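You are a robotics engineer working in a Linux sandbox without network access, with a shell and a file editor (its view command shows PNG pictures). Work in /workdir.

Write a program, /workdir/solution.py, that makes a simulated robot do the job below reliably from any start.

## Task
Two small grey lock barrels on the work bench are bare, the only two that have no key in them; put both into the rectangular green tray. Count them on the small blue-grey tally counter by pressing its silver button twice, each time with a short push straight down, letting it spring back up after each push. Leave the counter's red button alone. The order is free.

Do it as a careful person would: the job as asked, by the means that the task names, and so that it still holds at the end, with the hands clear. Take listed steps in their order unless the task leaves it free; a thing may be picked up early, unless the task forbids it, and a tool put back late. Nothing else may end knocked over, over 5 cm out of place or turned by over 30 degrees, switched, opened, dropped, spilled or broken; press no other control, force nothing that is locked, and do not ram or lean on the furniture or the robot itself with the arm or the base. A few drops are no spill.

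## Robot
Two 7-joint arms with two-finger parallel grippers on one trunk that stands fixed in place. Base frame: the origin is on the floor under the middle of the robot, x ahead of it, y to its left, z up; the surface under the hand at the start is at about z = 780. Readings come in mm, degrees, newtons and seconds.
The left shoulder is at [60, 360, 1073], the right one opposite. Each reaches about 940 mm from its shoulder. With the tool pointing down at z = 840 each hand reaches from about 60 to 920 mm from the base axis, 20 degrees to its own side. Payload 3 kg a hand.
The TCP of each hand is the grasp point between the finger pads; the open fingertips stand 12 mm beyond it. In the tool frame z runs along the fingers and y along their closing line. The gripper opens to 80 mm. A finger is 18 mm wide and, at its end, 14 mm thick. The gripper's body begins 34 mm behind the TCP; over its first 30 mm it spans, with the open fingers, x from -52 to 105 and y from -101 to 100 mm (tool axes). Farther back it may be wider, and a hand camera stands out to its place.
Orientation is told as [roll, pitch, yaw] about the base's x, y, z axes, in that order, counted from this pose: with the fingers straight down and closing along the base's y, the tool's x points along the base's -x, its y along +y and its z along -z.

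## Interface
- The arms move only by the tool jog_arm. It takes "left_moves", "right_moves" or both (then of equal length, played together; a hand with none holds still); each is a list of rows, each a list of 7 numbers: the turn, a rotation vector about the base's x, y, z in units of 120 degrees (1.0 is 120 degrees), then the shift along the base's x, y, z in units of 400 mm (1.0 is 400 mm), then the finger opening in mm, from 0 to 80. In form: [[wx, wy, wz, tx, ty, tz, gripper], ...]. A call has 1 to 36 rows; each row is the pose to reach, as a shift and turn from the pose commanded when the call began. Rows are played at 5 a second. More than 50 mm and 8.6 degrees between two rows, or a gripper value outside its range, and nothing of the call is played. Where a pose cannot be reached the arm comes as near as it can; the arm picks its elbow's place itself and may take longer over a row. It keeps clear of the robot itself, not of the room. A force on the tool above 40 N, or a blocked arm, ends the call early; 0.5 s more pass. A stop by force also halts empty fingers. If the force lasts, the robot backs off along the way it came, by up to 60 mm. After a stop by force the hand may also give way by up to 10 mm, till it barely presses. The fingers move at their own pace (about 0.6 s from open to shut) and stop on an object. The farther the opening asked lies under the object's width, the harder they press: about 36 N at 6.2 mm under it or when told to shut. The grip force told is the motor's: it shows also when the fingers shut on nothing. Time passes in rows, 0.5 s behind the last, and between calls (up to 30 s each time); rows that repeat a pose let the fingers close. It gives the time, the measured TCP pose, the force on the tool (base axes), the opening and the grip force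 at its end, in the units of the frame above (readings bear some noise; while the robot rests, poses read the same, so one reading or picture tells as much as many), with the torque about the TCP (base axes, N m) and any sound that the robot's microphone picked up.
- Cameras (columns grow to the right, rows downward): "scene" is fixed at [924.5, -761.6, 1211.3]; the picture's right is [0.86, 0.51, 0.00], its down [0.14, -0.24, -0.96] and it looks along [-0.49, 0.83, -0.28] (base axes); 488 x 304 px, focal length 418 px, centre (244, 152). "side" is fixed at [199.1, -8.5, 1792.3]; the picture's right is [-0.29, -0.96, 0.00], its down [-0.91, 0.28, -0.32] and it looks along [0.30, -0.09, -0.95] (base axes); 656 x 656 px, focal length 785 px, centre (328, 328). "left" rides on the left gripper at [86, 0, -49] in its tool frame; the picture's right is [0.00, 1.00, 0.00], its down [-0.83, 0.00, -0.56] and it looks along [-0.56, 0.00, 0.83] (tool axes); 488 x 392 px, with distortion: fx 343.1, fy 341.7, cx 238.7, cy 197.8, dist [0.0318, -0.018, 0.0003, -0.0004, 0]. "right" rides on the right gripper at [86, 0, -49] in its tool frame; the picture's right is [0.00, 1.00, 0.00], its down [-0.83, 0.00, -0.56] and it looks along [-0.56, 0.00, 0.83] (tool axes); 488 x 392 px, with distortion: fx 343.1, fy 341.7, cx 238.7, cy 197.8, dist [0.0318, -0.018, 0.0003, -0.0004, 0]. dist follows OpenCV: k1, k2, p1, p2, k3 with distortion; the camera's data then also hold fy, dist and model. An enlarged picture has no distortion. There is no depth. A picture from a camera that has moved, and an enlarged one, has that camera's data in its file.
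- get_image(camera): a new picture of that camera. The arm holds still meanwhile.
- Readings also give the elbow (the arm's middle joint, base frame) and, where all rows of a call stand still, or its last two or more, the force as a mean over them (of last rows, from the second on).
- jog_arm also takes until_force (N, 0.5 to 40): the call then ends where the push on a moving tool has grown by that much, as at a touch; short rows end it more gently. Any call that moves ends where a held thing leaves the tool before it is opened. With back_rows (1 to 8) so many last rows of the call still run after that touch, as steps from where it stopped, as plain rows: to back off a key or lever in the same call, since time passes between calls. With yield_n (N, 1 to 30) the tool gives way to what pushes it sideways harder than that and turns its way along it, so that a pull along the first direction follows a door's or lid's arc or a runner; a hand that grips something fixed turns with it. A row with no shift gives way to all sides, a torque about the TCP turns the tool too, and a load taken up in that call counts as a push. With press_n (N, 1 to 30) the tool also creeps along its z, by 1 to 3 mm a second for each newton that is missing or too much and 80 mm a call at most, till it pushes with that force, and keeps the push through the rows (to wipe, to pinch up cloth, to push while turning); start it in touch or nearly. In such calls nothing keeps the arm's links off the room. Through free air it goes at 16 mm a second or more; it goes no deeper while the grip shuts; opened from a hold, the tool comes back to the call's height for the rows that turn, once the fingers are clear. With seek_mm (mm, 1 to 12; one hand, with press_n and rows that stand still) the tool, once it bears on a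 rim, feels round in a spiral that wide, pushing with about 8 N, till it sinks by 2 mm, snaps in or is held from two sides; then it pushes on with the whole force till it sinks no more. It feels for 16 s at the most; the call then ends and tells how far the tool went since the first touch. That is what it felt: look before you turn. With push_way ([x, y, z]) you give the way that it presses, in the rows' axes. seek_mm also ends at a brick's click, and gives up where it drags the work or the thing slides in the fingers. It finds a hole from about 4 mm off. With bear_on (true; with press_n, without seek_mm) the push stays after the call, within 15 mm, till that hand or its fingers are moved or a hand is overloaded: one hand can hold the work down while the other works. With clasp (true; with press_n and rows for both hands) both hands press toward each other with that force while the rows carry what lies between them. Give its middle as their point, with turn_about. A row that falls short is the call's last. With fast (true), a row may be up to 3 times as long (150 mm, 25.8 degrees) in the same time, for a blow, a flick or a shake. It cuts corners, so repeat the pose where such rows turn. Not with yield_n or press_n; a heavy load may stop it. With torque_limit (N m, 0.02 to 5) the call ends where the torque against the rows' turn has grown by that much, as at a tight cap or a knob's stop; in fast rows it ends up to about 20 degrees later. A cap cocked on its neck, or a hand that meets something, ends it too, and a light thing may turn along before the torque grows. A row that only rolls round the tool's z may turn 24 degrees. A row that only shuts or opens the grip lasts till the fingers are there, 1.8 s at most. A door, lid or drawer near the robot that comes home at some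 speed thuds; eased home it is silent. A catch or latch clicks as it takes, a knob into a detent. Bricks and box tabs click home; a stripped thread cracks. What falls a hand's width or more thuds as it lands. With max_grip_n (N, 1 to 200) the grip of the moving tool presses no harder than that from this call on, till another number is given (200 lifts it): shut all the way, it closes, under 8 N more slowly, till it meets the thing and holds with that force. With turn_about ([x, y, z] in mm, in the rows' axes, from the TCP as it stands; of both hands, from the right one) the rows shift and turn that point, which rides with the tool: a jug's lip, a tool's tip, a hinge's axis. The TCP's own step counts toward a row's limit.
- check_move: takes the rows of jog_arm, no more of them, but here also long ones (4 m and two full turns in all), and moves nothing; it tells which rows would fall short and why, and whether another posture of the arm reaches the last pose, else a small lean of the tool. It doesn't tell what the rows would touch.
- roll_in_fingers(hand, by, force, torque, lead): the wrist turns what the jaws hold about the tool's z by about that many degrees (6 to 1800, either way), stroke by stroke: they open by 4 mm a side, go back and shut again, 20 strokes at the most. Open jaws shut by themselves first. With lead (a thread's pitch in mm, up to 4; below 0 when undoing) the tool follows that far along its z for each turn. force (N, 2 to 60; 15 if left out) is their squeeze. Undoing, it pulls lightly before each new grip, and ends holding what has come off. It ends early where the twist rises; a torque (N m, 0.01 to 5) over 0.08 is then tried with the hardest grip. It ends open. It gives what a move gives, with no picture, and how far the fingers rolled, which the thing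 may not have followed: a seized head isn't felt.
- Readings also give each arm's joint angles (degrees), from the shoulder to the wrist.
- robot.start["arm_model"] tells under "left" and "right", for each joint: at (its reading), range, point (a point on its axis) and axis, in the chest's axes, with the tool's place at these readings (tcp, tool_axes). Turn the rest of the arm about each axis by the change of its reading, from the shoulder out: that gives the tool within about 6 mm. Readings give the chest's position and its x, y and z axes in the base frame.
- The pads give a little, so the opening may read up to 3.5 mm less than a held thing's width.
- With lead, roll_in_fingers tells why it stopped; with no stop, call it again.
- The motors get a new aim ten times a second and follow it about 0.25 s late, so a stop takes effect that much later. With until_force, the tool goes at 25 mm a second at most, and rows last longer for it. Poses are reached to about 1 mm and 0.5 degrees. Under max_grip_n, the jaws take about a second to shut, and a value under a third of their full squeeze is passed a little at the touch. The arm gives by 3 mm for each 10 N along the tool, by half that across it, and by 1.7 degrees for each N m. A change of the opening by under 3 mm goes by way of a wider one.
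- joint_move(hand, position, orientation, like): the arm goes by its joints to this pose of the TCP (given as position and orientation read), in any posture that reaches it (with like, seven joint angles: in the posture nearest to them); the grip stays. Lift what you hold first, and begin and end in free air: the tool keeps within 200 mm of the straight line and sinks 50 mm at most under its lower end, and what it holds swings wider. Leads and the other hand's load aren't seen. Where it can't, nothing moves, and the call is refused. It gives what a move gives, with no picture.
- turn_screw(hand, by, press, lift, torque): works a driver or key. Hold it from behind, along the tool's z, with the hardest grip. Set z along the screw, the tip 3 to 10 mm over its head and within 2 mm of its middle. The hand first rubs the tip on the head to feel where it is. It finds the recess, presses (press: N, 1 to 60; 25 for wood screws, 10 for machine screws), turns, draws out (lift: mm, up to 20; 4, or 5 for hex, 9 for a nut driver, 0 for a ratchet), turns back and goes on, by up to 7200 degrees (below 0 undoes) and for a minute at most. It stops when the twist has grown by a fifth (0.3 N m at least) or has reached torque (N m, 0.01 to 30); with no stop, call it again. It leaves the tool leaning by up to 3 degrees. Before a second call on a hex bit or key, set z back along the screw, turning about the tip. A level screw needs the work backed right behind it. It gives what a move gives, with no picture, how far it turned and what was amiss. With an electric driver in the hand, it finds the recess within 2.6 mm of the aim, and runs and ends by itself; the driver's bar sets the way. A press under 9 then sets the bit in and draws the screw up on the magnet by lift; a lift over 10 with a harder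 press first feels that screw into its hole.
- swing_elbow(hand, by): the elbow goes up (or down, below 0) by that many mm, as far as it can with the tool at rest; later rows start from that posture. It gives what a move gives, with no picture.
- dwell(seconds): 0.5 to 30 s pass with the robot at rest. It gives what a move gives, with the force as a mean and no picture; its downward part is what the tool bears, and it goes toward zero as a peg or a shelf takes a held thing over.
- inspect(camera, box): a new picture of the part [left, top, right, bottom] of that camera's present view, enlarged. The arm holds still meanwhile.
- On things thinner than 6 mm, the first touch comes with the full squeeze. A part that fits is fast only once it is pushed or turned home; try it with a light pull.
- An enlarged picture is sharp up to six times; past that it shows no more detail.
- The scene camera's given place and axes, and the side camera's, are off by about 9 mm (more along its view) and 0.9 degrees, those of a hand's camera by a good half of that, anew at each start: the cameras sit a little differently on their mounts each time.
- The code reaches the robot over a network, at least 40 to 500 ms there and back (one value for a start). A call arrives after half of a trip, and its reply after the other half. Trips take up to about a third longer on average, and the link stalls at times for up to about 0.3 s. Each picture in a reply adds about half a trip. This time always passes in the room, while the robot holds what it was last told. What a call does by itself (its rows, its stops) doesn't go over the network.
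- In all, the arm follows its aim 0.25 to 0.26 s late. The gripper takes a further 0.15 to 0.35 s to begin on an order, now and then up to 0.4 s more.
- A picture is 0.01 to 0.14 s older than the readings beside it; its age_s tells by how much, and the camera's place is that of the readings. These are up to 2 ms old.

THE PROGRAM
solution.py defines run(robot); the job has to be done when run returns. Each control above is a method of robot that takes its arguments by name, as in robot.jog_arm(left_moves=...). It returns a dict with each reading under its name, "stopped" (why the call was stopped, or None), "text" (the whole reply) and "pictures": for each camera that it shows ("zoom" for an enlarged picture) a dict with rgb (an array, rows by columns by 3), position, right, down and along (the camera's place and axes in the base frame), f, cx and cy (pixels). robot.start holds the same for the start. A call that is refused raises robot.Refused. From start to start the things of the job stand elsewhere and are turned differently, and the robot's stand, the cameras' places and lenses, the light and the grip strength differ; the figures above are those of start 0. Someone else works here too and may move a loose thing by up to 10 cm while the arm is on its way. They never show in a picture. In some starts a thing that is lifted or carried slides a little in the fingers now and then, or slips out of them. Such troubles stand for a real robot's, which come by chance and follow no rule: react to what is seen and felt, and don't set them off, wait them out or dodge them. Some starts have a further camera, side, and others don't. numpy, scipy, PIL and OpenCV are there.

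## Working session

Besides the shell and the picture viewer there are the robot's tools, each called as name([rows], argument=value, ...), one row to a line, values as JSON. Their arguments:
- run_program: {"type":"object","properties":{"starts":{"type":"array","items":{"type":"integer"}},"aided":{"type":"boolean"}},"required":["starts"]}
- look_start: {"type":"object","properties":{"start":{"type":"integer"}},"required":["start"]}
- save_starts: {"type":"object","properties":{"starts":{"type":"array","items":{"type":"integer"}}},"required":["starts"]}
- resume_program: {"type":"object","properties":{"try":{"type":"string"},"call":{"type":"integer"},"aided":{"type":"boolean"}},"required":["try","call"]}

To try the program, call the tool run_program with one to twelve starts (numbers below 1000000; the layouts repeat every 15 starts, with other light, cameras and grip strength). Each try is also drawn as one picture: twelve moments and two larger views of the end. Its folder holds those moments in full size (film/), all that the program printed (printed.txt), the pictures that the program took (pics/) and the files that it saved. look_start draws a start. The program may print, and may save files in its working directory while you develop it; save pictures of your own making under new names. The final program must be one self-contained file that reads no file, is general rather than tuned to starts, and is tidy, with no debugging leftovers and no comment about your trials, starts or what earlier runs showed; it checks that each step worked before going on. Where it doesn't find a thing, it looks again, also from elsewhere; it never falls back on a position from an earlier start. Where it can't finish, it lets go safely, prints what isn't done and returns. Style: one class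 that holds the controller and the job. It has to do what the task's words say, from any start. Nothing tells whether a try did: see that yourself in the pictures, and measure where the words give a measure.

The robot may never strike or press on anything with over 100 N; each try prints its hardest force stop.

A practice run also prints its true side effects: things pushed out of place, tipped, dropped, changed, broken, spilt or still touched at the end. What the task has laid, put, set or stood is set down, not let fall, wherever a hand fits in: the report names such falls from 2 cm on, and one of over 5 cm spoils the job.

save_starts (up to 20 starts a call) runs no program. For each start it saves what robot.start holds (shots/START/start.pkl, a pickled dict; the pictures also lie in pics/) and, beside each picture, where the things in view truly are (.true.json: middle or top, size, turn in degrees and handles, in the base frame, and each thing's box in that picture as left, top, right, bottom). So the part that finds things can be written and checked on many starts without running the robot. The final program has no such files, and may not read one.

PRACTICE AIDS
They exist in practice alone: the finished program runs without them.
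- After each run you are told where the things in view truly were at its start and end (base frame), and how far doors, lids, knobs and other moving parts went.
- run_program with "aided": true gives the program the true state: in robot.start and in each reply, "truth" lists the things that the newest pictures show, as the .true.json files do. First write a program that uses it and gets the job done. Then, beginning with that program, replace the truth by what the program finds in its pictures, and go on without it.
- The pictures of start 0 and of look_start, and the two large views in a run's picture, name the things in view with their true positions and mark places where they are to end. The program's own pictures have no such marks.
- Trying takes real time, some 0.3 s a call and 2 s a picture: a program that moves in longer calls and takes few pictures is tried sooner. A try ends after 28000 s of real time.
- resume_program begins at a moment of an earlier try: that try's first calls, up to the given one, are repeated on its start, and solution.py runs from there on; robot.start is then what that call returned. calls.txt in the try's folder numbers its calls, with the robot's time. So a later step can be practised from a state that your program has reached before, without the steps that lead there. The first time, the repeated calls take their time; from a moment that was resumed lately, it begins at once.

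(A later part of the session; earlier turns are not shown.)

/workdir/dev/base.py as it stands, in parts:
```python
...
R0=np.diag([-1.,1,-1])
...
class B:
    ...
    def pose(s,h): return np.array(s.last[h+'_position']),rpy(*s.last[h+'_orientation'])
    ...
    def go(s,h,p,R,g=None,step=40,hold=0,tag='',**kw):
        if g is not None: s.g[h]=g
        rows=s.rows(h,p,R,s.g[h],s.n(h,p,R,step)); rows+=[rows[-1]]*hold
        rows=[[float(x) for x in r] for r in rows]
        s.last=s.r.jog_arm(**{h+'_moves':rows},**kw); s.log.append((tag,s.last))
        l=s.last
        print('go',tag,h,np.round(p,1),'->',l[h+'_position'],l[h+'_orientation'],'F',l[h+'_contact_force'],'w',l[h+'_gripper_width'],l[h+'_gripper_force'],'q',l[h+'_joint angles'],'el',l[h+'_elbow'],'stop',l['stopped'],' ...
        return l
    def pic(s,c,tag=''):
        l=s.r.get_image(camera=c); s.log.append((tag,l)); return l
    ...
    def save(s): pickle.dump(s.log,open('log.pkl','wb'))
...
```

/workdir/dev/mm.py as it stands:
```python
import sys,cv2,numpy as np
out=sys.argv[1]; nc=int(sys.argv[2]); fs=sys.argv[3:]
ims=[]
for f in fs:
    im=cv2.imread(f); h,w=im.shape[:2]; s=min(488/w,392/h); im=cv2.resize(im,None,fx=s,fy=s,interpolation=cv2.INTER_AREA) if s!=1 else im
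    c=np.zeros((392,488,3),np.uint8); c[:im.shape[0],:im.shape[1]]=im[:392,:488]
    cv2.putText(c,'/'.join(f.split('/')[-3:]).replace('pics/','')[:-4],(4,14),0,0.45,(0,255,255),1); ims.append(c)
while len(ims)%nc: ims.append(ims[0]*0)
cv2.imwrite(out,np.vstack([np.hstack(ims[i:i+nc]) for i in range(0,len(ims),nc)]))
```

```bash
cd /workdir; sed 's/ el \[[^]]*\]//' runs/003_start4/printed.txt | cut -c1-260 | head -100; python3 dev/mm.py dev/a.png 4 $(ls runs/003_start4/pics/*.png | grep -v 000_ | head -16);  python3 dev/mm.py dev/b.png 4 $(ls runs/003_start4/pics/*.png | grep -v 000_ | tail -n +17)
```

```text
go  right [ 408.2 -336.  1350. ] -> [408.4, -335.3, 1349.7] [0.0, -0.1, 0.0] F [-0.9, 0.6, -0.4] w 80.0 0.1 q [1.3, -31.2, 1.7, 107.6, 0.9, 103.5, 3.0] stop None t 1.8 []
go  right [ 400 -400 1350] -> [399.3, -400.1, 1350.8] [0.1, 0.0, 0.1] F [0.3, 0.2, 0.2] w 80.0 0.1 q [-0.3, -32.4, -4.0, 108.2, -2.1, 104.1, -4.3] stop None t 2.9 []
go  left [ 380    0 1200] -> [380.3, -0.2, 1200.6] [0.1, 21.8, 0.2] F [-0.5, 0.4, -0.1] w 80.0 0.1 q [33.3, -4.2, 8.2, 102.9, 14.9, 97.7, 41.6] stop None t 4.4 []
go  left [ 560    0 1150] -> [560.5, 0.1, 1149.3] [-0.1, 8.5, -0.1] F [-0.1, 0.1, 1.0] w 80.0 0.0 q [29.6, 15.1, 5.4, 86.0, 3.5, 86.0, 34.2] stop None t 6.3 []
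go  left [ 560  120 1100] -> [560.0, 120.0, 1100.0] [0.1, -0.2, -40.1] F [-0.3, 0.4, -0.8] w 80.0 0.0 q [22.5, -0.1, 3.1, 114.4, -0.1, 65.5, -14.4] stop None t 8.5 []
go  left [ 600  -50 1100] -> [598.3, -50.2, 1100.1] [0.2, -0.3, 40.2] F [0.4, -0.4, -1.3] w 80.0 0.1 q [34.5, 22.6, 3.6, 83.3, -1.8, 74.3, 78.5] stop None t 11.6 []
go  left [ 520   50 1080] -> [520.8, 49.8, 1079.8] [-0.2, -14.9, -0.4] F [-1.5, -0.1, -0.2] w 80.0 0.1 q [31.5, -4.8, 4.2, 126.5, -11.1, 46.5, 42.1] stop None t 13.8 []
go  left [579. -57. 942.] -> [578.9, -56.4, 942.4] [0.2, 0.3, 87.1] F [-0.7, -0.1, 0.1] w 80.0 0.2 q [55.7, 29.3, -19.6, 98.8, 12.2, 54.0, 118.3] stop None t 17.3 []
go  left [579. -57. 862.] -> [578.7, -56.4, 862.1] [-0.2, 0.0, 87.1] F [-0.9, -0.6, 1.1] w 30.5 0.1 q [57.7, 37.2, -21.3, 100.1, 17.6, 45.9, 115.2] stop None t 18.8 []
barrel [579. -57. 786.] [579. -57. 786.]
go  left [579. -57. 814.] -> [580.5, -56.7, 813.5] [-0.1, -0.1, 87.2] F [0.7, -0.3, 0.8] w 30.5 0.1 q [58.9, 43.3, -22.4, 98.5, 22.4, 42.7, 112.5] stop None t 20.1 []
go  left [579. -57. 784.] -> [579.2, -58.1, 792.3] [0.0, -0.1, 87.1] F [0.2, 0.9, -0.7] w 30.5 0.1 q [58.3, 45.5, -21.4, 97.9, 23.1, 41.0, 112.2] stop stopped in row 6 (left hand): the force on the tool changed by as much as was asked; the commanded pose now l
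go  left [579.2 -58.1 793. ] -> [579.0, -58.4, 793.3] [-0.1, -0.2, 86.6] F [-0.4, 0.7, 0.2] w 12.6 39.1 q [58.2, 45.4, -21.3, 98.0, 23.0, 41.0, 111.8] stop None t 24.2 []
go  left [579.2 -58.1 847.3] -> [578.5, -58.3, 846.5] [0.4, 0.1, 87.1] F [-0.1, 0.1, -1.0] w 12.4 39.5 q [59.4, 39.6, -23.2, 99.1, 20.9, 45.9, 113.3] stop None t 25.5 []
go  left [ 438. -240.  900.] -> [439.1, -239.7, 900.9] [-0.2, -0.1, 57.1] F [0.9, 0.7, -0.5] w 12.1 38.9 q [70.2, 40.0, -15.6, 87.1, 12.0, 54.6, 108.3] stop None t 28.0 []
go  left [ 412.8 -223.7  825. ] -> [412.6, -224.1, 825.0] [0.0, 0.4, 57.1] F [0.7, 0.6, -0.5] w 12.0 39.0 q [70.8, 42.4, -13.6, 95.2, 13.7, 43.8, 107.7] stop None t 29.6 []
go  left [ 412.8 -223.7  785. ] -> [412.1, -223.6, 797.0] [-0.2, -0.1, 57.1] F [0.0, 0.4, -0.5] w 12.0 38.9 q [70.6, 45.4, -13.2, 94.5, 13.9, 41.6, 107.9] stop stopped in row 8 (left hand): the force on the tool changed by as much as was asked; the commanded p
go  left [ 412.1 -223.6  797.5] -> [412.2, -223.4, 798.3] [0.3, 0.0, 56.6] F [-0.1, 0.3, -0.7] w 21.8 0.0 q [70.3, 45.4, -12.9, 94.2, 13.9, 42.3, 107.3] stop None t 33.5 []
go  left [ 438. -240.  930.] -> [438.5, -239.7, 929.7] [0.3, 0.0, 57.1] F [-0.1, 0.2, -0.9] w 21.8 0.0 q [69.5, 37.7, -15.0, 86.1, 10.9, 57.8, 108.8] stop None t 35.0 []
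go  left [809.6  75.3 933.8] -> [808.8, 74.9, 935.2] [-0.6, -19.0, -60.0] F [-1.1, -0.2, 0.1] w 80.1 0.1 q [11.4, 48.3, 10.8, 70.9, 7.0, 47.7, -46.5] stop None t 39.0 []
go  left [822.6  52.7 858.2] -> [823.0, 53.2, 857.2] [0.1, -19.2, -60.2] F [-0.3, -0.1, 0.8] w 49.5 0.2 q [13.9, 59.9, 10.1, 61.9, 5.6, 44.2, -45.8] stop None t 40.5 []
barrel [834.  33. 786.] [834.  33. 786.]
go  left [833.   34.7 813.7] -> [833.1, 34.1, 814.4] [0.2, -18.8, -59.7] F [-0.1, -1.2, 0.0] w 49.5 0.0 q [16.5, 70.3, 9.2, 49.0, 4.6, 46.6, -43.9] stop None t 41.9 []
go  left [833.   34.7 783.7] -> [832.9, 34.9, 794.6] [0.1, -18.7, -60.1] F [0.8, 0.4, 0.3] w 49.5 0.1 q [16.5, 73.2, 9.5, 46.5, 4.5, 46.4, -44.7] stop stopped in row 6 (left hand): the force on the tool changed by as much as was asked; the commanded pose now l
go  left [832.9  34.9 795.3] -> [833.1, 34.6, 795.5] [-0.4, -19.2, -59.9] F [0.1, 0.1, 0.3] w 32.5 39.1 q [16.3, 73.1, 9.9, 46.7, 4.8, 46.3, -44.8] stop None t 46.0 []
go  left [832.9  34.9 849.6] -> [832.5, 35.4, 848.4] [0.1, -19.1, -60.0] F [-0.4, 1.6, -0.4] w 32.5 38.1 q [15.8, 65.8, 9.8, 52.4, 4.6, 47.7, -44.0] stop None t 47.2 []
go  left [ 438. -240.  900.] -> [438.8, -239.7, 900.6] [0.3, 0.0, 56.8] F [0.5, 0.3, -0.5] w 32.1 37.5 q [72.7, 40.7, -18.9, 86.6, 15.0, 55.5, 106.3] stop None t 51.6 []
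go  left [ 454.1 -249.8  825. ] -> [454.1, -250.1, 825.7] [0.1, 0.2, 57.2] F [0.2, -0.8, 0.7] w 32.1 37.8 q [69.8, 50.5, -16.6, 81.0, 16.8, 51.0, 105.5] stop None t 53.1 []
go  left [ 454.1 -249.8  785. ] -> [454.0, -250.2, 804.7] [0.2, 0.1, 57.1] F [1.1, 0.0, 1.4] w 32.1 37.9 q [69.5, 52.6, -16.1, 80.3, 17.1, 49.5, 105.4] stop stopped in row 6 (left hand): the force on the tool changed by as much as was asked; the commanded pose
go  left [ 454.  -250.2  805.2] -> [453.5, -250.3, 804.8] [-0.5, -0.1, 57.1] F [0.0, 0.1, -0.1] w 42.2 0.0 q [69.9, 52.4, -16.3, 81.1, 16.8, 48.6, 105.6] stop None t 56.8 []
go  left [ 439. -240.  930.] -> [438.8, -240.0, 930.1] [0.0, -0.3, 57.1] F [-0.5, 0.4, -0.6] w 42.2 0.1 q [72.4, 38.2, -18.6, 86.0, 13.1, 58.1, 107.6] stop None t 58.4 []
go  left [ 450    0 1050] -> [450.1, -0.4, 1047.9] [0.1, 0.3, -0.3] F [-0.2, -0.6, -0.1] w 80.0 0.0 q [61.4, -1.5, -18.6, 123.7, -0.4, 58.0, 42.7] stop None t 61.0 []
go  left [ 450  350 1150] -> [450.8, 349.9, 1152.3] [0.0, 0.2, 0.2] F [1.0, -1.1, 0.2] w 80.0 0.1 q [45.2, -38.2, -34.9, 135.6, -21.1, 78.3, 21.2] stop None t 64.4 []
go  right [ 450 -100 1350] -> [449.8, -99.9, 1350.4] [-0.1, 0.0, 0.0] F [0.3, 0.4, -0.7] w 80.0 0.1 q [7.4, -11.8, 22.1, 89.0, 4.4, 102.0, 30.0] stop None t 66.7 []
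go  right [ 450 -100 1100] -> [450.6, -100.2, 1099.8] [0.2, 0.2, -35.1] F [0.4, -0.3, 0.3] w 80.0 0.1 q [4.6, -16.6, 26.9, 130.4, 8.5, 64.6, 61.9] stop None t 68.8 []
go  right [ 480 -120 1000] -> [479.8, -120.4, 999.6] [0.1, 14.9, -9.7] F [-0.2, 0.8, 1.4] w 80.0 0.0 q [4.5, 0.6, 22.3, 127.1, 9.5, 64.6, 31.5] stop None t 70.5 []
go  right [ 490 -170  940] -> [490.1, -169.1, 940.7] [-0.2, 0.1, -60.3] F [1.1, 0.0, -0.3] w 80.0 0.1 q [2.5, -1.5, 21.4, 141.7, 1.0, 39.8, 83.5] stop None t 72.8 []
go  right [ 554. -313.  910.] -> [553.6, -313.6, 909.8] [0.0, -0.1, 0.3] F [0.1, 0.2, 0.6] w 0.0 30.6 q [-7.4, 6.2, 12.7, 137.9, -2.3, 36.0, 6.7] stop None t 75.4 []
go  right [ 554. -345.  890.] -> [554.2, -344.9, 889.7] [0.3, 0.2, -0.2] F [-0.3, 0.8, -0.1] w 0.0 29.8 q [-9.4, 8.6, 10.9, 138.4, -2.5, 33.3, 3.6] stop None t 76.5 []
go  right [ 554. -345.  850.] -> [553.8, -344.8, 851.1] [-0.3, -0.2, 0.3] F [0.3, 0.0, -0.1] w 0.0 30.4 q [-8.5, 14.0, 9.7, 138.7, -5.7, 27.5, 5.7] stop None t 78.3 []
go  right [ 554. -345.  848.] -> [554.7, -345.4, 847.1] [0.2, 0.1, -0.3] F [-0.6, 0.7, -0.7] w 0.0 30.4 q [-8.8, 14.7, 9.8, 138.4, -5.1, 27.3, 5.5] stop None t 79.5 []
    [] [-0.0, -0.0]
go  right [ 554. -345.  847.] -> [553.6, -345.3, 846.9] [-0.1, -0.1, 0.1] F [1.3, -0.2, 0.3] w 0.0 30.4 q [-8.6, 14.5, 9.7, 138.8, -5.7, 26.9, 5.7] stop None t 80.8 []
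    [] [-0.0, -0.0]
go  right [ 554. -345.  846.] -> [554.4, -344.6, 846.3] [-0.1, -0.1, 0.1] F [-0.4, 0.3, 1.1] w 0.0 30.1 q [-8.5, 14.7, 9.6, 138.6, -5.7, 26.9, 5.8] stop None t 82.1 []
    [] [0.1, -0.0]
go  right [ 554. -345.  845.] -> [553.7, -344.7, 845.2] [-0.1, -0.1, 0.1] F [-0.9, -0.4, 1.3] w 0.0 30.4 q [-8.5, 14.8, 9.6, 138.7, -5.8, 26.7, 5.8] stop None t 83.4 []
    [] [1.3, -0.0]
go  right [ 554. -345.  844.] -> [553.7, -345.1, 844.2] [0.3, 0.1, -0.4] F [0.2, 0.0, 2.3] w 0.0 30.6 q [-8.8, 15.0, 9.8, 138.5, -5.0, 26.9, 5.6] stop None t 84.7 []
    [] [2.0, -0.0]
go  right [ 554. -345.  843.] -> [553.7, -344.6, 842.7] [-0.1, -0.1, 0.1] F [-0.5, -0.3, 2.8] w 0.0 30.4 q [-8.4, 15.2, 9.5, 138.7, -5.9, 26.4, 6.0] stop None t 85.9 []
    ['heard: click'] [3.5, -0.0]
go  right [ 554. -345.  842.] -> [554.3, -345.6, 842.5] [-0.1, -0.1, 0.1] F [-1.2, 1.8, 2.5] w 0.0 30.4 q [-8.5, 15.3, 9.5, 138.6, -5.8, 26.4, 5.8] stop None t 87.2 []
    [] [3.8, -0.0]
go  right [ 554. -345.  841.] -> [554.0, -345.4, 841.4] [0.3, 0.1, 0.1] F [0.9, -1.4, 2.1] w 0.0 30.4 q [-8.8, 15.5, 9.8, 138.5, -5.2, 26.4, 5.2] stop None t 88.5 []
    [] [4.9, -0.0]
go  right [ 554. -345.  840.] -> [554.0, -345.1, 840.4] [-0.2, -0.2, 0.0] F [0.5, -1.2, 2.4] w 0.0 30.0 q [-8.3, 15.5, 9.3, 138.6, -6.1, 26.0, 6.1] stop None t 89.8 []
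    [] [5.8, -0.0]
go  right [ 554. -345.  839.] -> [554.1, -345.1, 840.1] [0.0, 0.3, 0.0] F [-0.6, -1.3, 8.5] w 0.0 30.4 q [-8.5, 15.7, 9.5, 138.3, -5.7, 26.7, 5.8] stop None t 91.0 []
    [] [6.0, -0.0]
go  right [ 554. -345.  838.] -> [554.0, -345.1, 840.0] [-0.1, 0.0, -0.1] F [-3.2, -3.1, 11.2] w 0.0 30.4 q [-8.3, 15.7, 9.4, 138.4, -6.0, 26.2, 6.1] stop None t 92.3 []
    [] [6.0, -0.0]
go  right [ 554. -345.  890.] -> [553.2, -344.6, 885.8] [-0.1, 0.2, -0.1] F [-0.6, 0.2, 0.7] w 0.0 30.5 q [-9.0, 9.0, 10.6, 138.7, -3.1, 32.7, 4.1] stop None t 93.5 []
[]
go  right [ 554. -345.  854.] -> [553.4, -345.8, 854.4] [0.2, -0.2, -0.1] F [-0.3, 0.1, -0.1] w 0.0 29.9 q [-8.8, 13.4, 9.8, 138.9, -4.5, 27.7, 4.8] stop None t 94.7 []
time_s: 96.4
left_position: [450.7, 350.0, 1152.3]
left_orientation: [0.0, 0.1, 0.2]
left_contact_force: [0.3, -0.5, 1.0]
left_ft_torque: [0.0, 0.0, -0.04]
left_gripper_width: 80.0
left_gripper_force: 0.1
left_joint angles: [45.1, -38.2, -34.8, 135.6, -21.1, 78.3, 21.2]
left_elbow: [-6.7, 493.6, 1364.1]
right_position: [554.2, -345.0, 841.1]
right_orientation: [0.1, -0.4, -0.1]
right_contact_force: [-0.6, 0.6, 2.8]
right_ft_torque: [-0.03, 0.02, 0.02]
right_gripper_width: 0.0
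right_gripper_force: 0.5
right_joint angles: [-8.3, 15.4, 9.3, 138.8, -5.5, 25.7, 5.8]
right_elbow: [223.3, -368.3, 1357.7]
right joints allow a turn about the tool's z of: [160.0, -250.0]
chest position: [-0.1, 0.3, 1073.0]
chest axes: [[1.0, 0.0, 0.0], [0.0, 1.0, -0.0001], [0.0, 0.0001, 1.0]]
heard: click
stops so far: 1, the hardest at 40 N
stopped in row 6 (right hand): the force on the tool passed its limit at 40 N (the readings are from after the stop); the commanded pose is now the measured one
go  right [ 554. -345.  890.] -> [553.4, -344.6, 888.0] [-0.1, 0.1, -0.1] F [-0.4, -0.7, 0.0] w 0.0 0.1 q [-8.8, 8.7, 10.4, 138.7, -3.0, 32.9, 4.1] stop None t 97.5 []
```

View /workdir/dev/a.png

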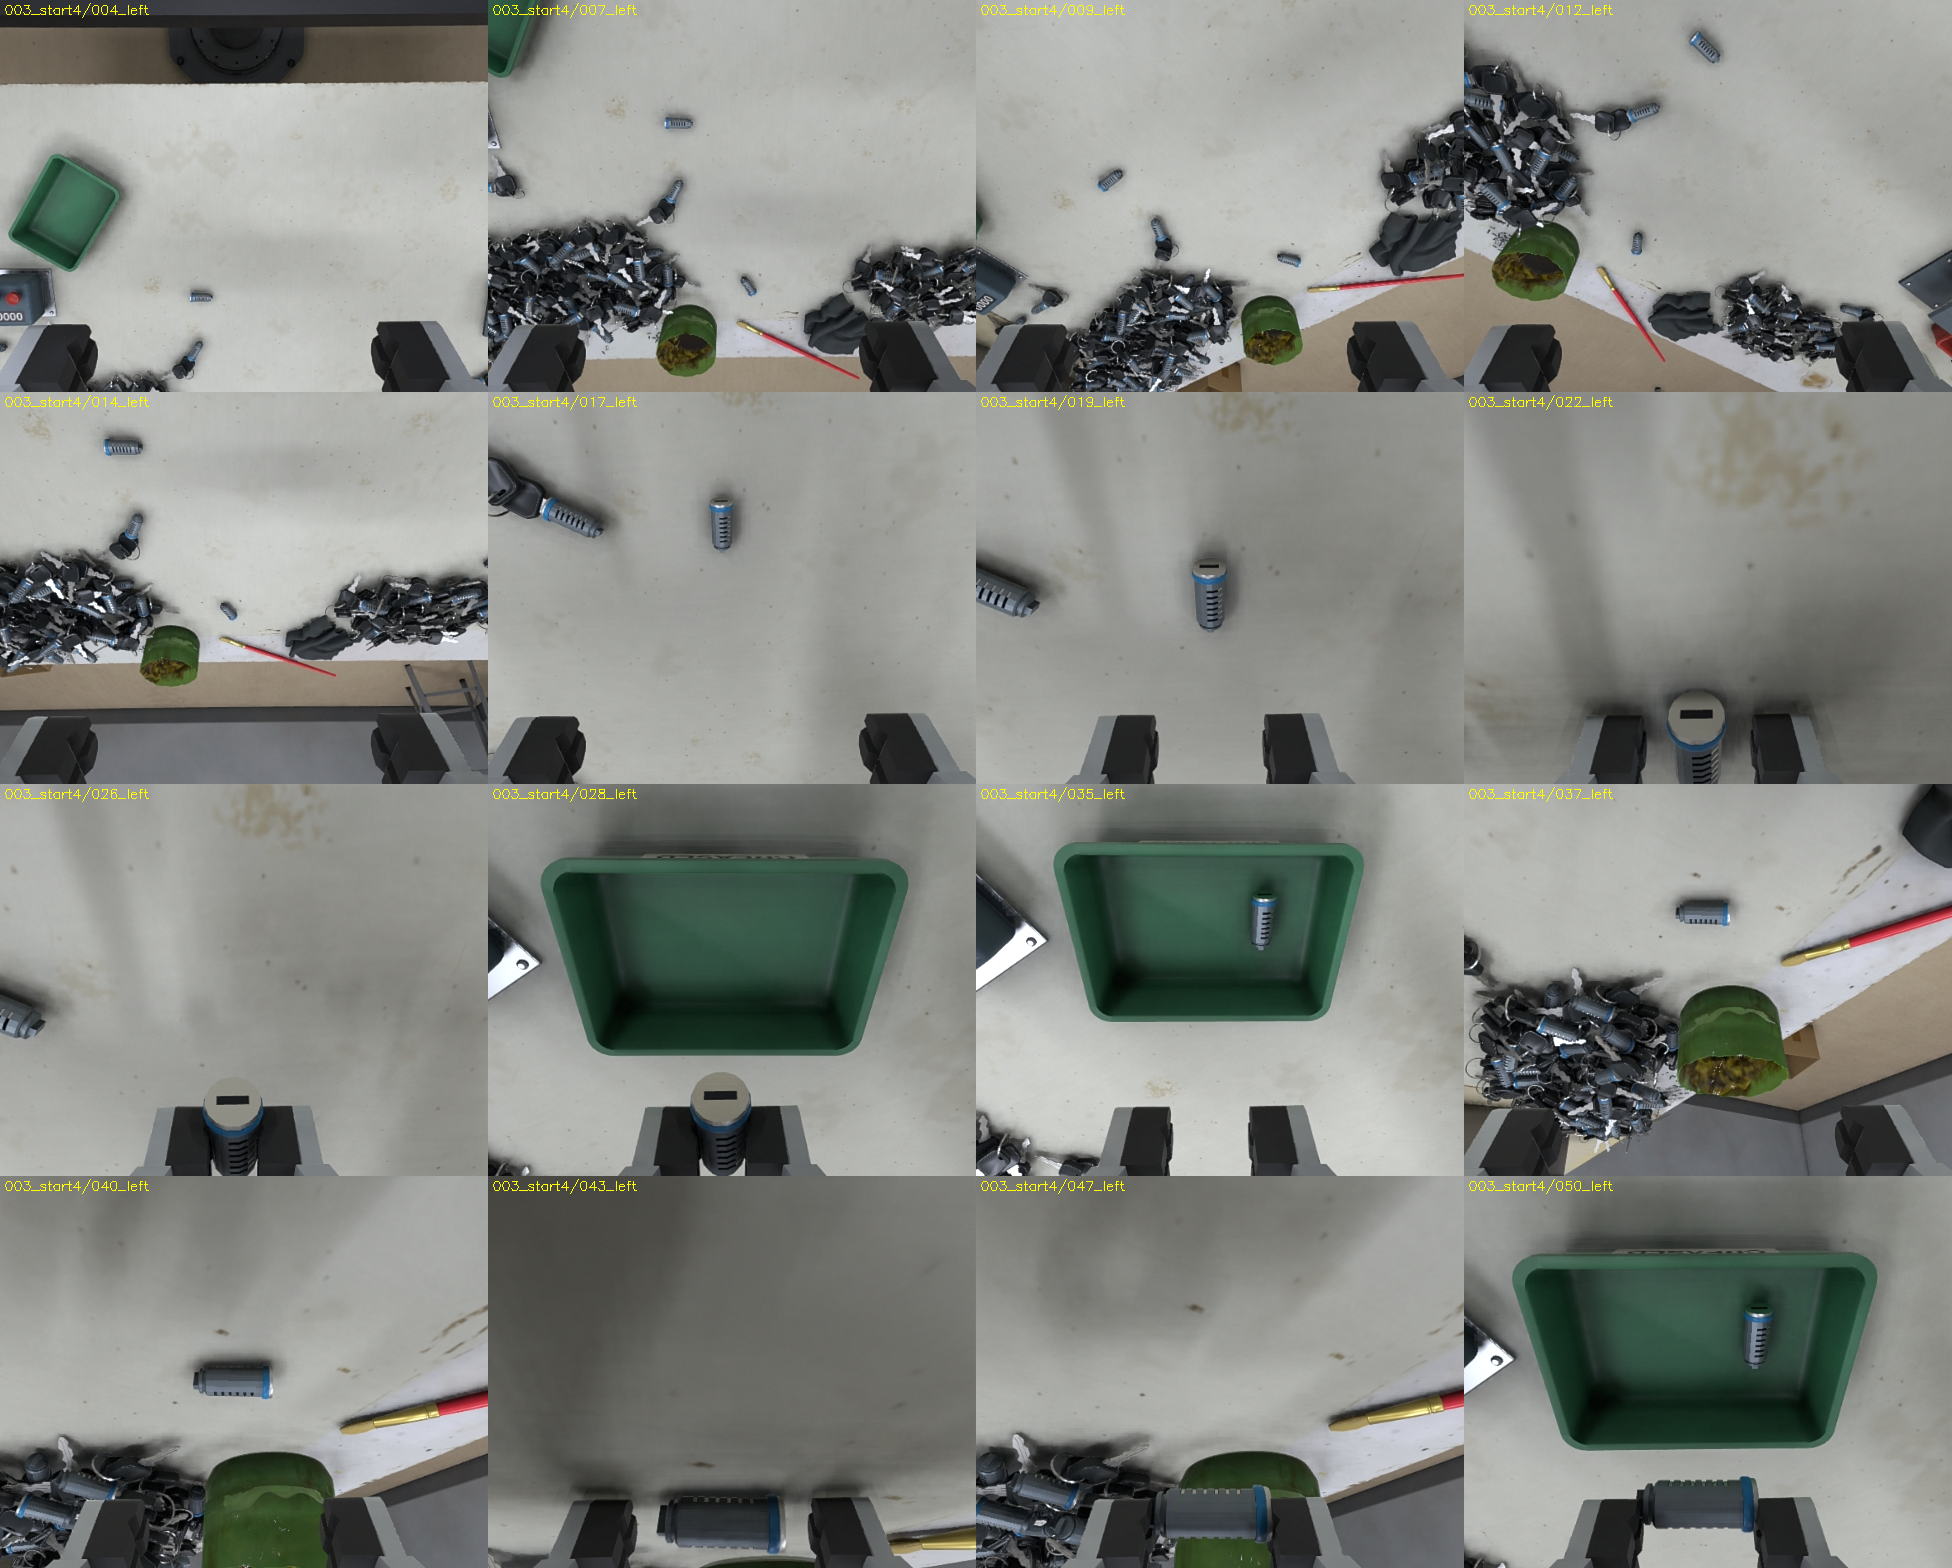

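View /workdir/dev/b.png

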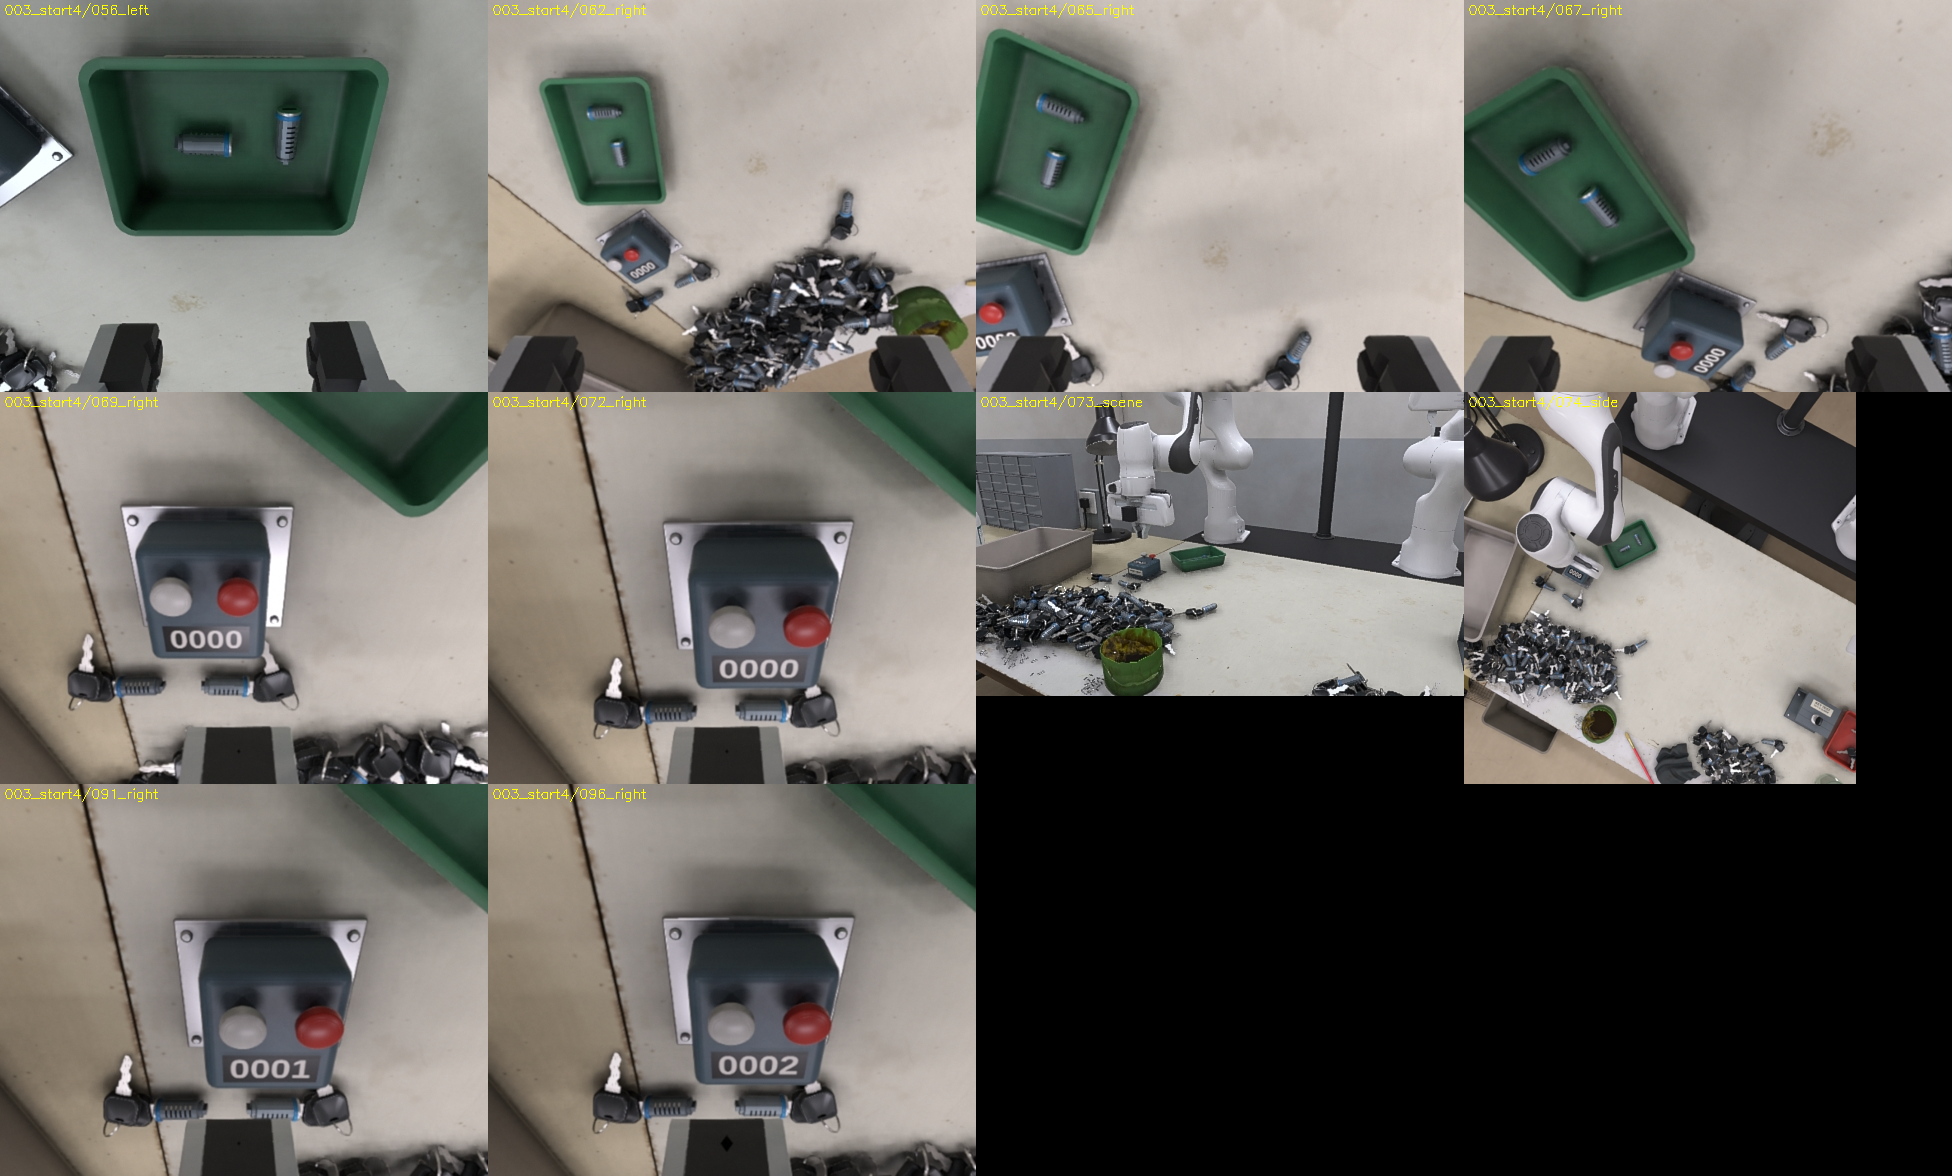

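```bash
cd /workdir; cat dev/base.py > solution.py; cat >> solution.py <<'E'
def ori(yaw,tilt=0):
    return Rot.from_euler('z',yaw,degrees=True).as_matrix()@Rot.from_euler('y',-tilt,degrees=True).as_matrix()@R0
def vp(aim,yaw,tilt,dist):
    R=ori(yaw,tilt); return np.array(aim,float)-dist*(R@[-.56,0,.83])-R@[86,0,-49],R
VIEWS=[((480,0,780),0,-25,480),((580,0,780),-40,0,380),((560,0,780),0,8,300),((580,0,780),40,0,380),((720,30,780),0,-10,420)]
def run(robot):
    b=B(robot)
    try:
        T=robot.start['truth']
        D=ori(0)
        p,_=b.pose('right')
        b.go('right',[p[0],p[1],1350],D)
        b.go('right',[400,-400,1350],D)
        for v in VIEWS:
            b.go('left',*vp(*v)); l=b.pic('left','survey')
        bars=sorted([t for t in l['truth'] if t['name']=='lock barrel'],key=lambda t:t['centre'][0])
        for k,t in enumerate(bars):
            c=np.array(t['centre'],float)
            R=ori(0,0) if k==0 else ori(-60,19)
            b.go('left',c+[0,0,6]-R[:,2]*140,R,g=80); b.pic('left','high')
            b.go('left',c+[0,0,6]-R[:,2]*70,R,g=50); l=b.pic('left','low')
            b.go('left',c+[0,0,6]-R[:,2]*140,R,g=80)
        b.go('left',[450,350,1150],D)
        b.go('right',[450,-100,1350],D)
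        for v in VIEWS[:4]:
            b.go('right',*vp(*v)); l=b.pic('right','survey')
        key=np.array([t for t in T if t['name']=='count key'][0]['centre'])
        b.go('right',*vp(key,-45,0,240)); b.pic('right','c0')
        b.go('right',key+[0,30,80],D,g=0); b.pic('right','c1')
        b.go('right',key+[0,-2,50],D,g=0); b.pic('right','c2')
        b.pic('scene')
        if 'side' in robot.start['pictures']: b.pic('side')
    finally: b.save()
E
```

```text
(no output)
```

run_program(starts=[0,1,5,6,9,10,11,3], aided=true)

```text
start 0: the program ran to its end; ended at 46 s after 40 calls; force stops 0; side effects: none; picture: runs/004_start0/film.png
truly, at the start (base frame, mm): lock barrel middle [784.0, 83.0, 786.0], turned -150.0 degrees; parts tray middle [394.0, -209.0, 797.0], turned -115.0 degrees; lock barrel middle [529.0, -7.0, 786.0], turned 87.0 degrees; count key middle [504.0, -293.0, 830.0], slid to -0.0 (shut 0.0, open 6.0); zero key middle [504.0, -264.0, 830.0], slid to -0.0 (shut 0.0, open 6.0); lock set middle [737.0, 270.0, 795.0], turned 104.0 degrees; lock set middle [645.0, -36.0, 789.0], turned 150.0 degrees; key pair middle [745.0, 294.0, 808.0], turned 15.0 degrees; key pair middle [779.0, 261.0, 795.0], turned 119.0 degrees; key pair middle [760.0, 279.0, 788.0], turned -30.0 degrees; key pair middle [792.0, 287.0, 803.0], turned 153.0 degrees; desk lamp middle [365.0, -551.0, 1008.0], turned 145.0 degrees; lock set middle [597.0, -252.0, 786.0], turned -95.0 degrees; lock set middle [597.0, -353.0, 786.0], turned 95.0 degrees; lock set middle [799.0, 293.0, 803.0], turned -12.0 degrees; lock set middle [768.0, -51.0, 804.0], turned 179.0 degrees
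truly, at the end (base frame, mm): lock barrel middle [784.0, 83.0, 786.0], turned -150.0 degrees; parts tray middle [394.0, -209.0, 797.0], turned -115.0 degrees; lock barrel middle [529.0, -7.0, 786.0], turned 87.0 degrees; count key middle [504.0, -293.0, 830.0], slid to -0.0 (shut 0.0, open 6.0); zero key middle [504.0, -264.0, 830.0], slid to -0.0 (shut 0.0, open 6.0); lock set middle [597.0, -252.0, 786.0], turned -95.0 degrees; lock set middle [597.0, -353.0, 786.0], turned 95.0 degrees; key pair middle [708.0, -316.0, 801.0], turned -11.0 degrees; key pair middle [703.0, -245.0, 789.0], turned -29.0 degrees; key pair middle [694.0, -212.0, 793.0], turned -53.0 degrees; lock set middle [719.0, -250.0, 802.0], turned 28.0 degrees; lock set middle [733.0, -264.0, 796.0], turned 55.0 degrees; lock set middle [703.0, -187.0, 804.0], turned -3.0 degrees; lock set middle [719.0, -304.0, 790.0], turned 23.0 degrees; lock set middle [700.0, -151.0, 812.0], turned -51.0 degrees; key pair middle [730.0, -323.0, 801.0], turned 82.0 degrees
truly, parts that move: count key slides from 0 (shut) to 6 (open) mm: -0 at the start, -0 to -0 on the way, -0 at the end; zero key slides from 0 (shut) to 6 (open) mm: -0 at the start, -0 to -0 on the way, -0 at the end; spare key turns from -30 (shut) to 150 (open) degrees: -0 at the start, -0 to -0 on the way, -0 at the end
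.7, 933.1] [0.2, 0.0, 0.2] F [-1.1, 0.5, -0.3] w 80.1 0.0 q [23.1, 18.4, 15.5, 116.3, -7.0, 46.2, 42.9] el [211.9, 270.6, 1347.9] stop None t 18.4 []
go  left [761.2 122.5 924.4] -> [759.4, 121.8, 923.7] [0.2, -19.0, -60.3] F [0.2, 0.4, -0.1] w 80.1 0.1 q [-5.6, 39.7, 26.9, 92.7, -5.3, 37.3, -42.7] el [321.6, 347.6, 1268.9] stop None t 20.7 []
go  left [772.6 102.7 858.2] -> [773.1, 103.0, 857.3] [0.0, -18.8, -60.0] F [-0.7, -0.2, -1.3] w 49.8 0.0 q [-1.3, 48.9, 24.0, 86.6, -7.5, 34.1, -41.3] el [347.7, 332.5, 1224.8] stop None t 22.5 []
go  left [761.2 122.5 924.4] -> [762.0, 121.7, 923.8] [-0.2, -19.1, -59.9] F [0.9, -1.0, 0.3] w 79.9 0.1 q [-5.5, 40.1, 26.8, 91.9, -5.0, 37.9, -42.7] el [321.5, 349.4, 1266.7] stop None t 24.4 []
go  left [ 450  350 1150] -> [450.4, 350.6, 1148.5] [0.1, -0.3, 0.0] F [1.1, 0.1, -0.1] w 79.9 0.1 q [-19.9, -32.4, 17.7, 137.2, 9.7, 73.8, -7.5] el [-29.1, 302.0, 1382.8] stop None t 27.5 []
go  right [ 450 -100 1350] -> [451.4, -97.9, 1350.2] [-0.2, 0.0, 0.0] F [0.0, -0.1, -0.4] w 80.1 0.1 q [8.2, -11.3, 21.6, 88.6, 4.1, 102.0, 30.3] el [67.3, -326.5, 1400.8] stop None t 29.8 []
go  right [ 462.     0.  1173.9] -> [461.7, 0.3, 1173.2] [0.1, 25.2, -0.1] F [-0.1, -0.5, 0.5] w 80.1 0.1 q [12.7, 10.2, 25.8, 90.1, 11.4, 100.3, 39.1] el [175.7, -298.0, 1369.1] stop None t 31.6 []
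go  right [ 482.9   81.5 1046.4] -> [483.0, 80.7, 1047.8] [0.1, 0.0, -39.9] F [0.7, 0.0, 0.8] w 80.1 0.0 q [23.5, 13.0, 24.4, 106.6, -6.0, 61.6, 90.1] el [177.7, -269.6, 1364.9] stop None t 33.8 []
go  right [451.    0.  966.6] -> [449.7, 1.9, 964.5] [0.1, -7.9, -0.1] F [0.2, 0.9, 0.1] w 80.1 0.1 q [19.0, 3.5, 24.9, 133.3, -11.2, 38.3, 52.3] el [137.3, -295.9, 1381.8] stop None t 35.9 []
go  right [ 482.9  -81.5 1046.4] -> [482.8, -83.0, 1047.9] [0.0, -0.2, 40.4] F [0.4, 0.0, -0.1] w 80.1 0.1 q [14.4, -6.1, 18.4, 129.0, 2.3, 56.6, -8.9] el [97.6, -326.1, 1396.8] stop None t 38.1 []
go  right [ 469.8 -258.8  980.2] -> [469.9, -258.3, 978.5] [-0.1, 0.2, -45.4] F [0.2, -0.1, 0.6] w 80.1 0.0 q [-0.4, -14.1, 14.6, 148.7, 5.1, 45.2, 55.5] el [58.5, -338.9, 1399.4] stop None t 41.2 []
go  right [ 504. -263.  910.] -> [504.7, -264.1, 911.0] [-0.1, 0.2, 0.3] F [0.3, 0.0, 0.1] w 0.4 24.2 q [1.3, 0.1, 10.9, 145.6, -0.1, 34.5, 12.1] el [140.2, -344.9, 1386.5] stop None t 43.4 []
go  right [ 504. -295.  880.] -> [502.5, -293.9, 881.4] [0.2, -0.4, 0.1] F [-0.1, -0.7, 0.7] w 0.4 24.2 q [-0.7, 3.3, 9.0, 147.9, -0.8, 28.4, 8.9] el [159.7, -347.9, 1384.8] stop None t 44.7 []

start 1: the program ran to its end; ended at 52 s after 40 calls; force stops 0; side effects: none; picture: runs/004_start1/film.png
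truly, at the start (base frame, mm): lock barrel middle [784.0, 83.0, 786.0], turned -150.0 degrees; parts tray middle [369.0, -77.0, 797.0], turned 116.0 degrees; lock barrel middle [529.0, -7.0, 786.0], turned 87.0 degrees; count key middle [504.0, -293.0, 830.0], slid to -0.0 (shut 0.0, open 6.0); zero key middle [504.0, -264.0, 830.0], slid to -0.0 (shut 0.0, open 6.0); lock set middle [597.0, -252.0, 786.0], turned -95.0 degrees; lock set middle [597.0, -353.0, 786.0], turned 95.0 degrees; lock set middle [737.0, 270.0, 795.0], turned 104.0 degrees; lock set middle [645.0, -36.0, 789.0], turned 150.0 degrees; key pair middle [779.0, 261.0, 795.0], turned 119.0 degrees; key pair middle [745.0, 294.0, 808.0], turned 15.0 degrees; lock set middle [777.0, -72.0, 831.0], turned -107.0 degrees; desk lamp middle [365.0, -550.0, 1008.0], turned 145.0 degrees; key pair middle [792.0, 287.0, 803.0], turned 154.0 degrees; lock set middle [768.0, -51.0, 804.0], turned 179.0 degrees; lock set middle [779.0, -67.0, 818.0], turned 143.0 degrees
truly, at the end (base frame, mm): lock barrel middle [784.0, 83.0, 786.0], turned -150.0 degrees; parts tray middle [369.0, -77.0, 797.0], turned 116.0 degrees; lock barrel middle [529.0, -7.0, 786.0], turned 87.0 degrees; count key middle [504.0, -293.0, 830.0], slid to -0.0 (shut 0.0, open 6.0); zero key middle [504.0, -264.0, 830.0], slid to -0.0 (shut 0.0, open 6.0); lock set middle [597.0, -252.0, 786.0], turned -95.0 degrees; lock set middle [597.0, -353.0, 786.0], turned 95.0 degrees; key pair middle [708.0, -315.0, 801.0], turned -11.0 degrees; key pair middle [703.0, -244.0, 789.0], turned -29.0 degrees; key pair middle [694.0, -211.0, 793.0], turned -53.0 degrees; lock set middle [719.0, -249.0, 802.0], turned 28.0 degrees; lock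 set middle [733.0, -264.0, 796.0], turned 55.0 degrees; lock set middle [703.0, -186.0, 804.0], turned -3.0 degrees; lock set middle [719.0, -304.0, 790.0], turned 23.0 degrees; key pair middle [730.0, -322.0, 801.0], turned 82.0 degrees; lock set middle [700.0, -151.0, 812.0], turned -51.0 degrees
truly, parts that move: count key slides from 0 (shut) to 6 (open) mm: -0 at the start, -0 to -0 on the way, -0 at the end; zero key slides from 0 (shut) to 6 (open) mm: -0 at the start, -0 to -0 on the way, -0 at the end
2, 932.5] [0.0, -0.3, -0.1] F [0.6, -0.1, -1.1] w 79.8 0.0 q [22.6, 18.3, 16.2, 116.8, -7.3, 45.5, 43.0] el [210.9, 273.1, 1347.7] stop None t 20.9 []
go  left [761.2 122.5 924.4] -> [762.5, 122.2, 926.4] [0.0, -19.0, -60.5] F [0.6, 1.3, 0.6] w 79.8 0.1 q [-5.9, 40.1, 27.3, 91.7, -5.5, 38.2, -42.9] el [320.5, 350.9, 1267.6] stop None t 23.3 []
go  left [772.6 102.7 858.2] -> [774.5, 102.0, 857.0] [-0.3, -18.9, -59.5] F [0.7, -0.4, 0.4] w 49.8 0.0 q [-1.3, 49.4, 24.2, 86.0, -7.7, 34.3, -40.8] el [351.5, 329.0, 1220.7] stop None t 25.1 []
go  left [761.2 122.5 924.4] -> [758.7, 124.5, 923.5] [0.2, -19.1, -59.7] F [0.9, 0.5, 0.2] w 80.2 0.1 q [-5.9, 39.4, 27.0, 93.3, -5.3, 36.9, -42.3] el [318.7, 345.7, 1270.3] stop None t 27.3 []
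go  left [ 450  350 1150] -> [453.0, 346.7, 1151.3] [-0.2, -0.1, 0.0] F [0.6, 0.3, -0.2] w 80.2 0.1 q [-20.8, -32.0, 18.7, 136.4, 10.4, 74.4, -7.5] el [-27.1, 299.7, 1379.6] stop None t 30.6 []
go  right [ 450 -100 1350] -> [447.4, -100.8, 1348.7] [-0.2, 0.1, 0.0] F [0.4, -0.3, 0.5] w 80.0 0.0 q [8.1, -12.3, 21.4, 89.8, 4.4, 101.8, 29.9] el [63.2, -328.4, 1399.5] stop None t 33.0 []
go  right [ 462.     0.  1173.9] -> [465.3, 0.7, 1175.5] [0.3, 25.2, 0.0] F [-0.3, 0.3, 0.6] w 80.0 0.0 q [12.6, 11.0, 25.8, 89.0, 11.2, 100.7, 39.1] el [183.7, -296.9, 1368.3] stop None t 35.1 []
go  right [ 482.9   81.5 1046.4] -> [482.1, 81.6, 1046.5] [-0.3, 0.0, -40.2] F [0.3, -0.6, 0.3] w 80.0 0.0 q [23.7, 13.3, 24.3, 106.3, -6.2, 62.1, 90.7] el [177.3, -271.6, 1362.6] stop None t 37.5 []
go  right [451.    0.  966.6] -> [450.4, -0.5, 966.7] [0.3, -8.1, 0.4] F [-0.7, 0.4, 0.7] w 80.0 0.0 q [18.8, 3.0, 24.7, 133.7, -10.7, 37.9, 51.2] el [136.6, -298.9, 1383.2] stop None t 40.1 []
go  right [ 482.9  -81.5 1046.4] -> [483.1, -81.2, 1046.3] [0.0, 0.1, 40.1] F [-0.3, 0.7, -0.4] w 80.0 0.0 q [14.5, -5.7, 18.5, 128.6, 2.1, 56.8, -8.3] el [98.1, -323.0, 1397.2] stop None t 42.5 []
go  right [ 469.8 -258.8  980.2] -> [470.6, -258.5, 982.1] [-0.2, -0.3, -45.5] F [0.0, 0.3, -0.3] w 80.0 0.1 q [-0.4, -14.5, 14.6, 148.5, 4.6, 45.6, 56.0] el [56.1, -338.6, 1399.2] stop None t 46.1 []
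go  right [ 504. -263.  910.] -> [503.7, -263.0, 908.2] [0.0, 0.2, 0.2] F [-0.3, -0.5, 0.0] w 0.0 26.8 q [1.4, 0.4, 10.9, 145.8, 0.0, 34.0, 12.1] el [141.6, -342.1, 1385.6] stop None t 48.7 []
go  right [ 504. -295.  880.] -> [503.8, -295.3, 879.8] [0.1, -0.2, 0.2] F [-0.4, 0.4, 0.9] w 0.0 25.8 q [-0.7, 3.7, 8.8, 147.5, -0.9, 28.7, 8.7] el [161.8, -349.9, 1380.4] stop None t 50.4 []

start 5: the program ran to its end; ended at 58 s after 40 calls; force stops 0; side effects: none; picture: runs/004_start5/film.png
truly, at the start (base frame, mm): lock barrel middle [784.0, 83.0, 786.0], turned -150.0 degrees; parts tray middle [335.0, -117.0, 797.0], turned -136.0 degrees; lock barrel middle [529.0, -7.0, 786.0], turned 87.0 degrees; count key middle [504.0, -293.0, 830.0], slid to -0.0 (shut 0.0, open 6.0); zero key middle [504.0, -264.0, 830.0], slid to -0.0 (shut 0.0, open 6.0); lock set middle [597.0, -353.0, 786.0], turned 95.0 degrees; desk lamp middle [365.0, -550.0, 1008.0], turned 145.0 degrees; lock set middle [645.0, -36.0, 789.0], turned 150.0 degrees; lock set middle [777.0, -72.0, 831.0], turned -107.0 degrees; lock set middle [597.0, -252.0, 786.0], turned -95.0 degrees; lock set middle [779.0, -67.0, 818.0], turned 143.0 degrees; lock set middle [704.0, -78.0, 799.0], turned 4.0 degrees; lock set middle [768.0, -51.0, 804.0], turned 179.0 degrees; key pair middle [708.0, -315.0, 801.0], turned -11.0 degrees; key pair middle [729.0, -48.0, 792.0], turned -164.0 degrees; key tote middle [692.0, -521.0, 830.0], turned 100.0 degrees
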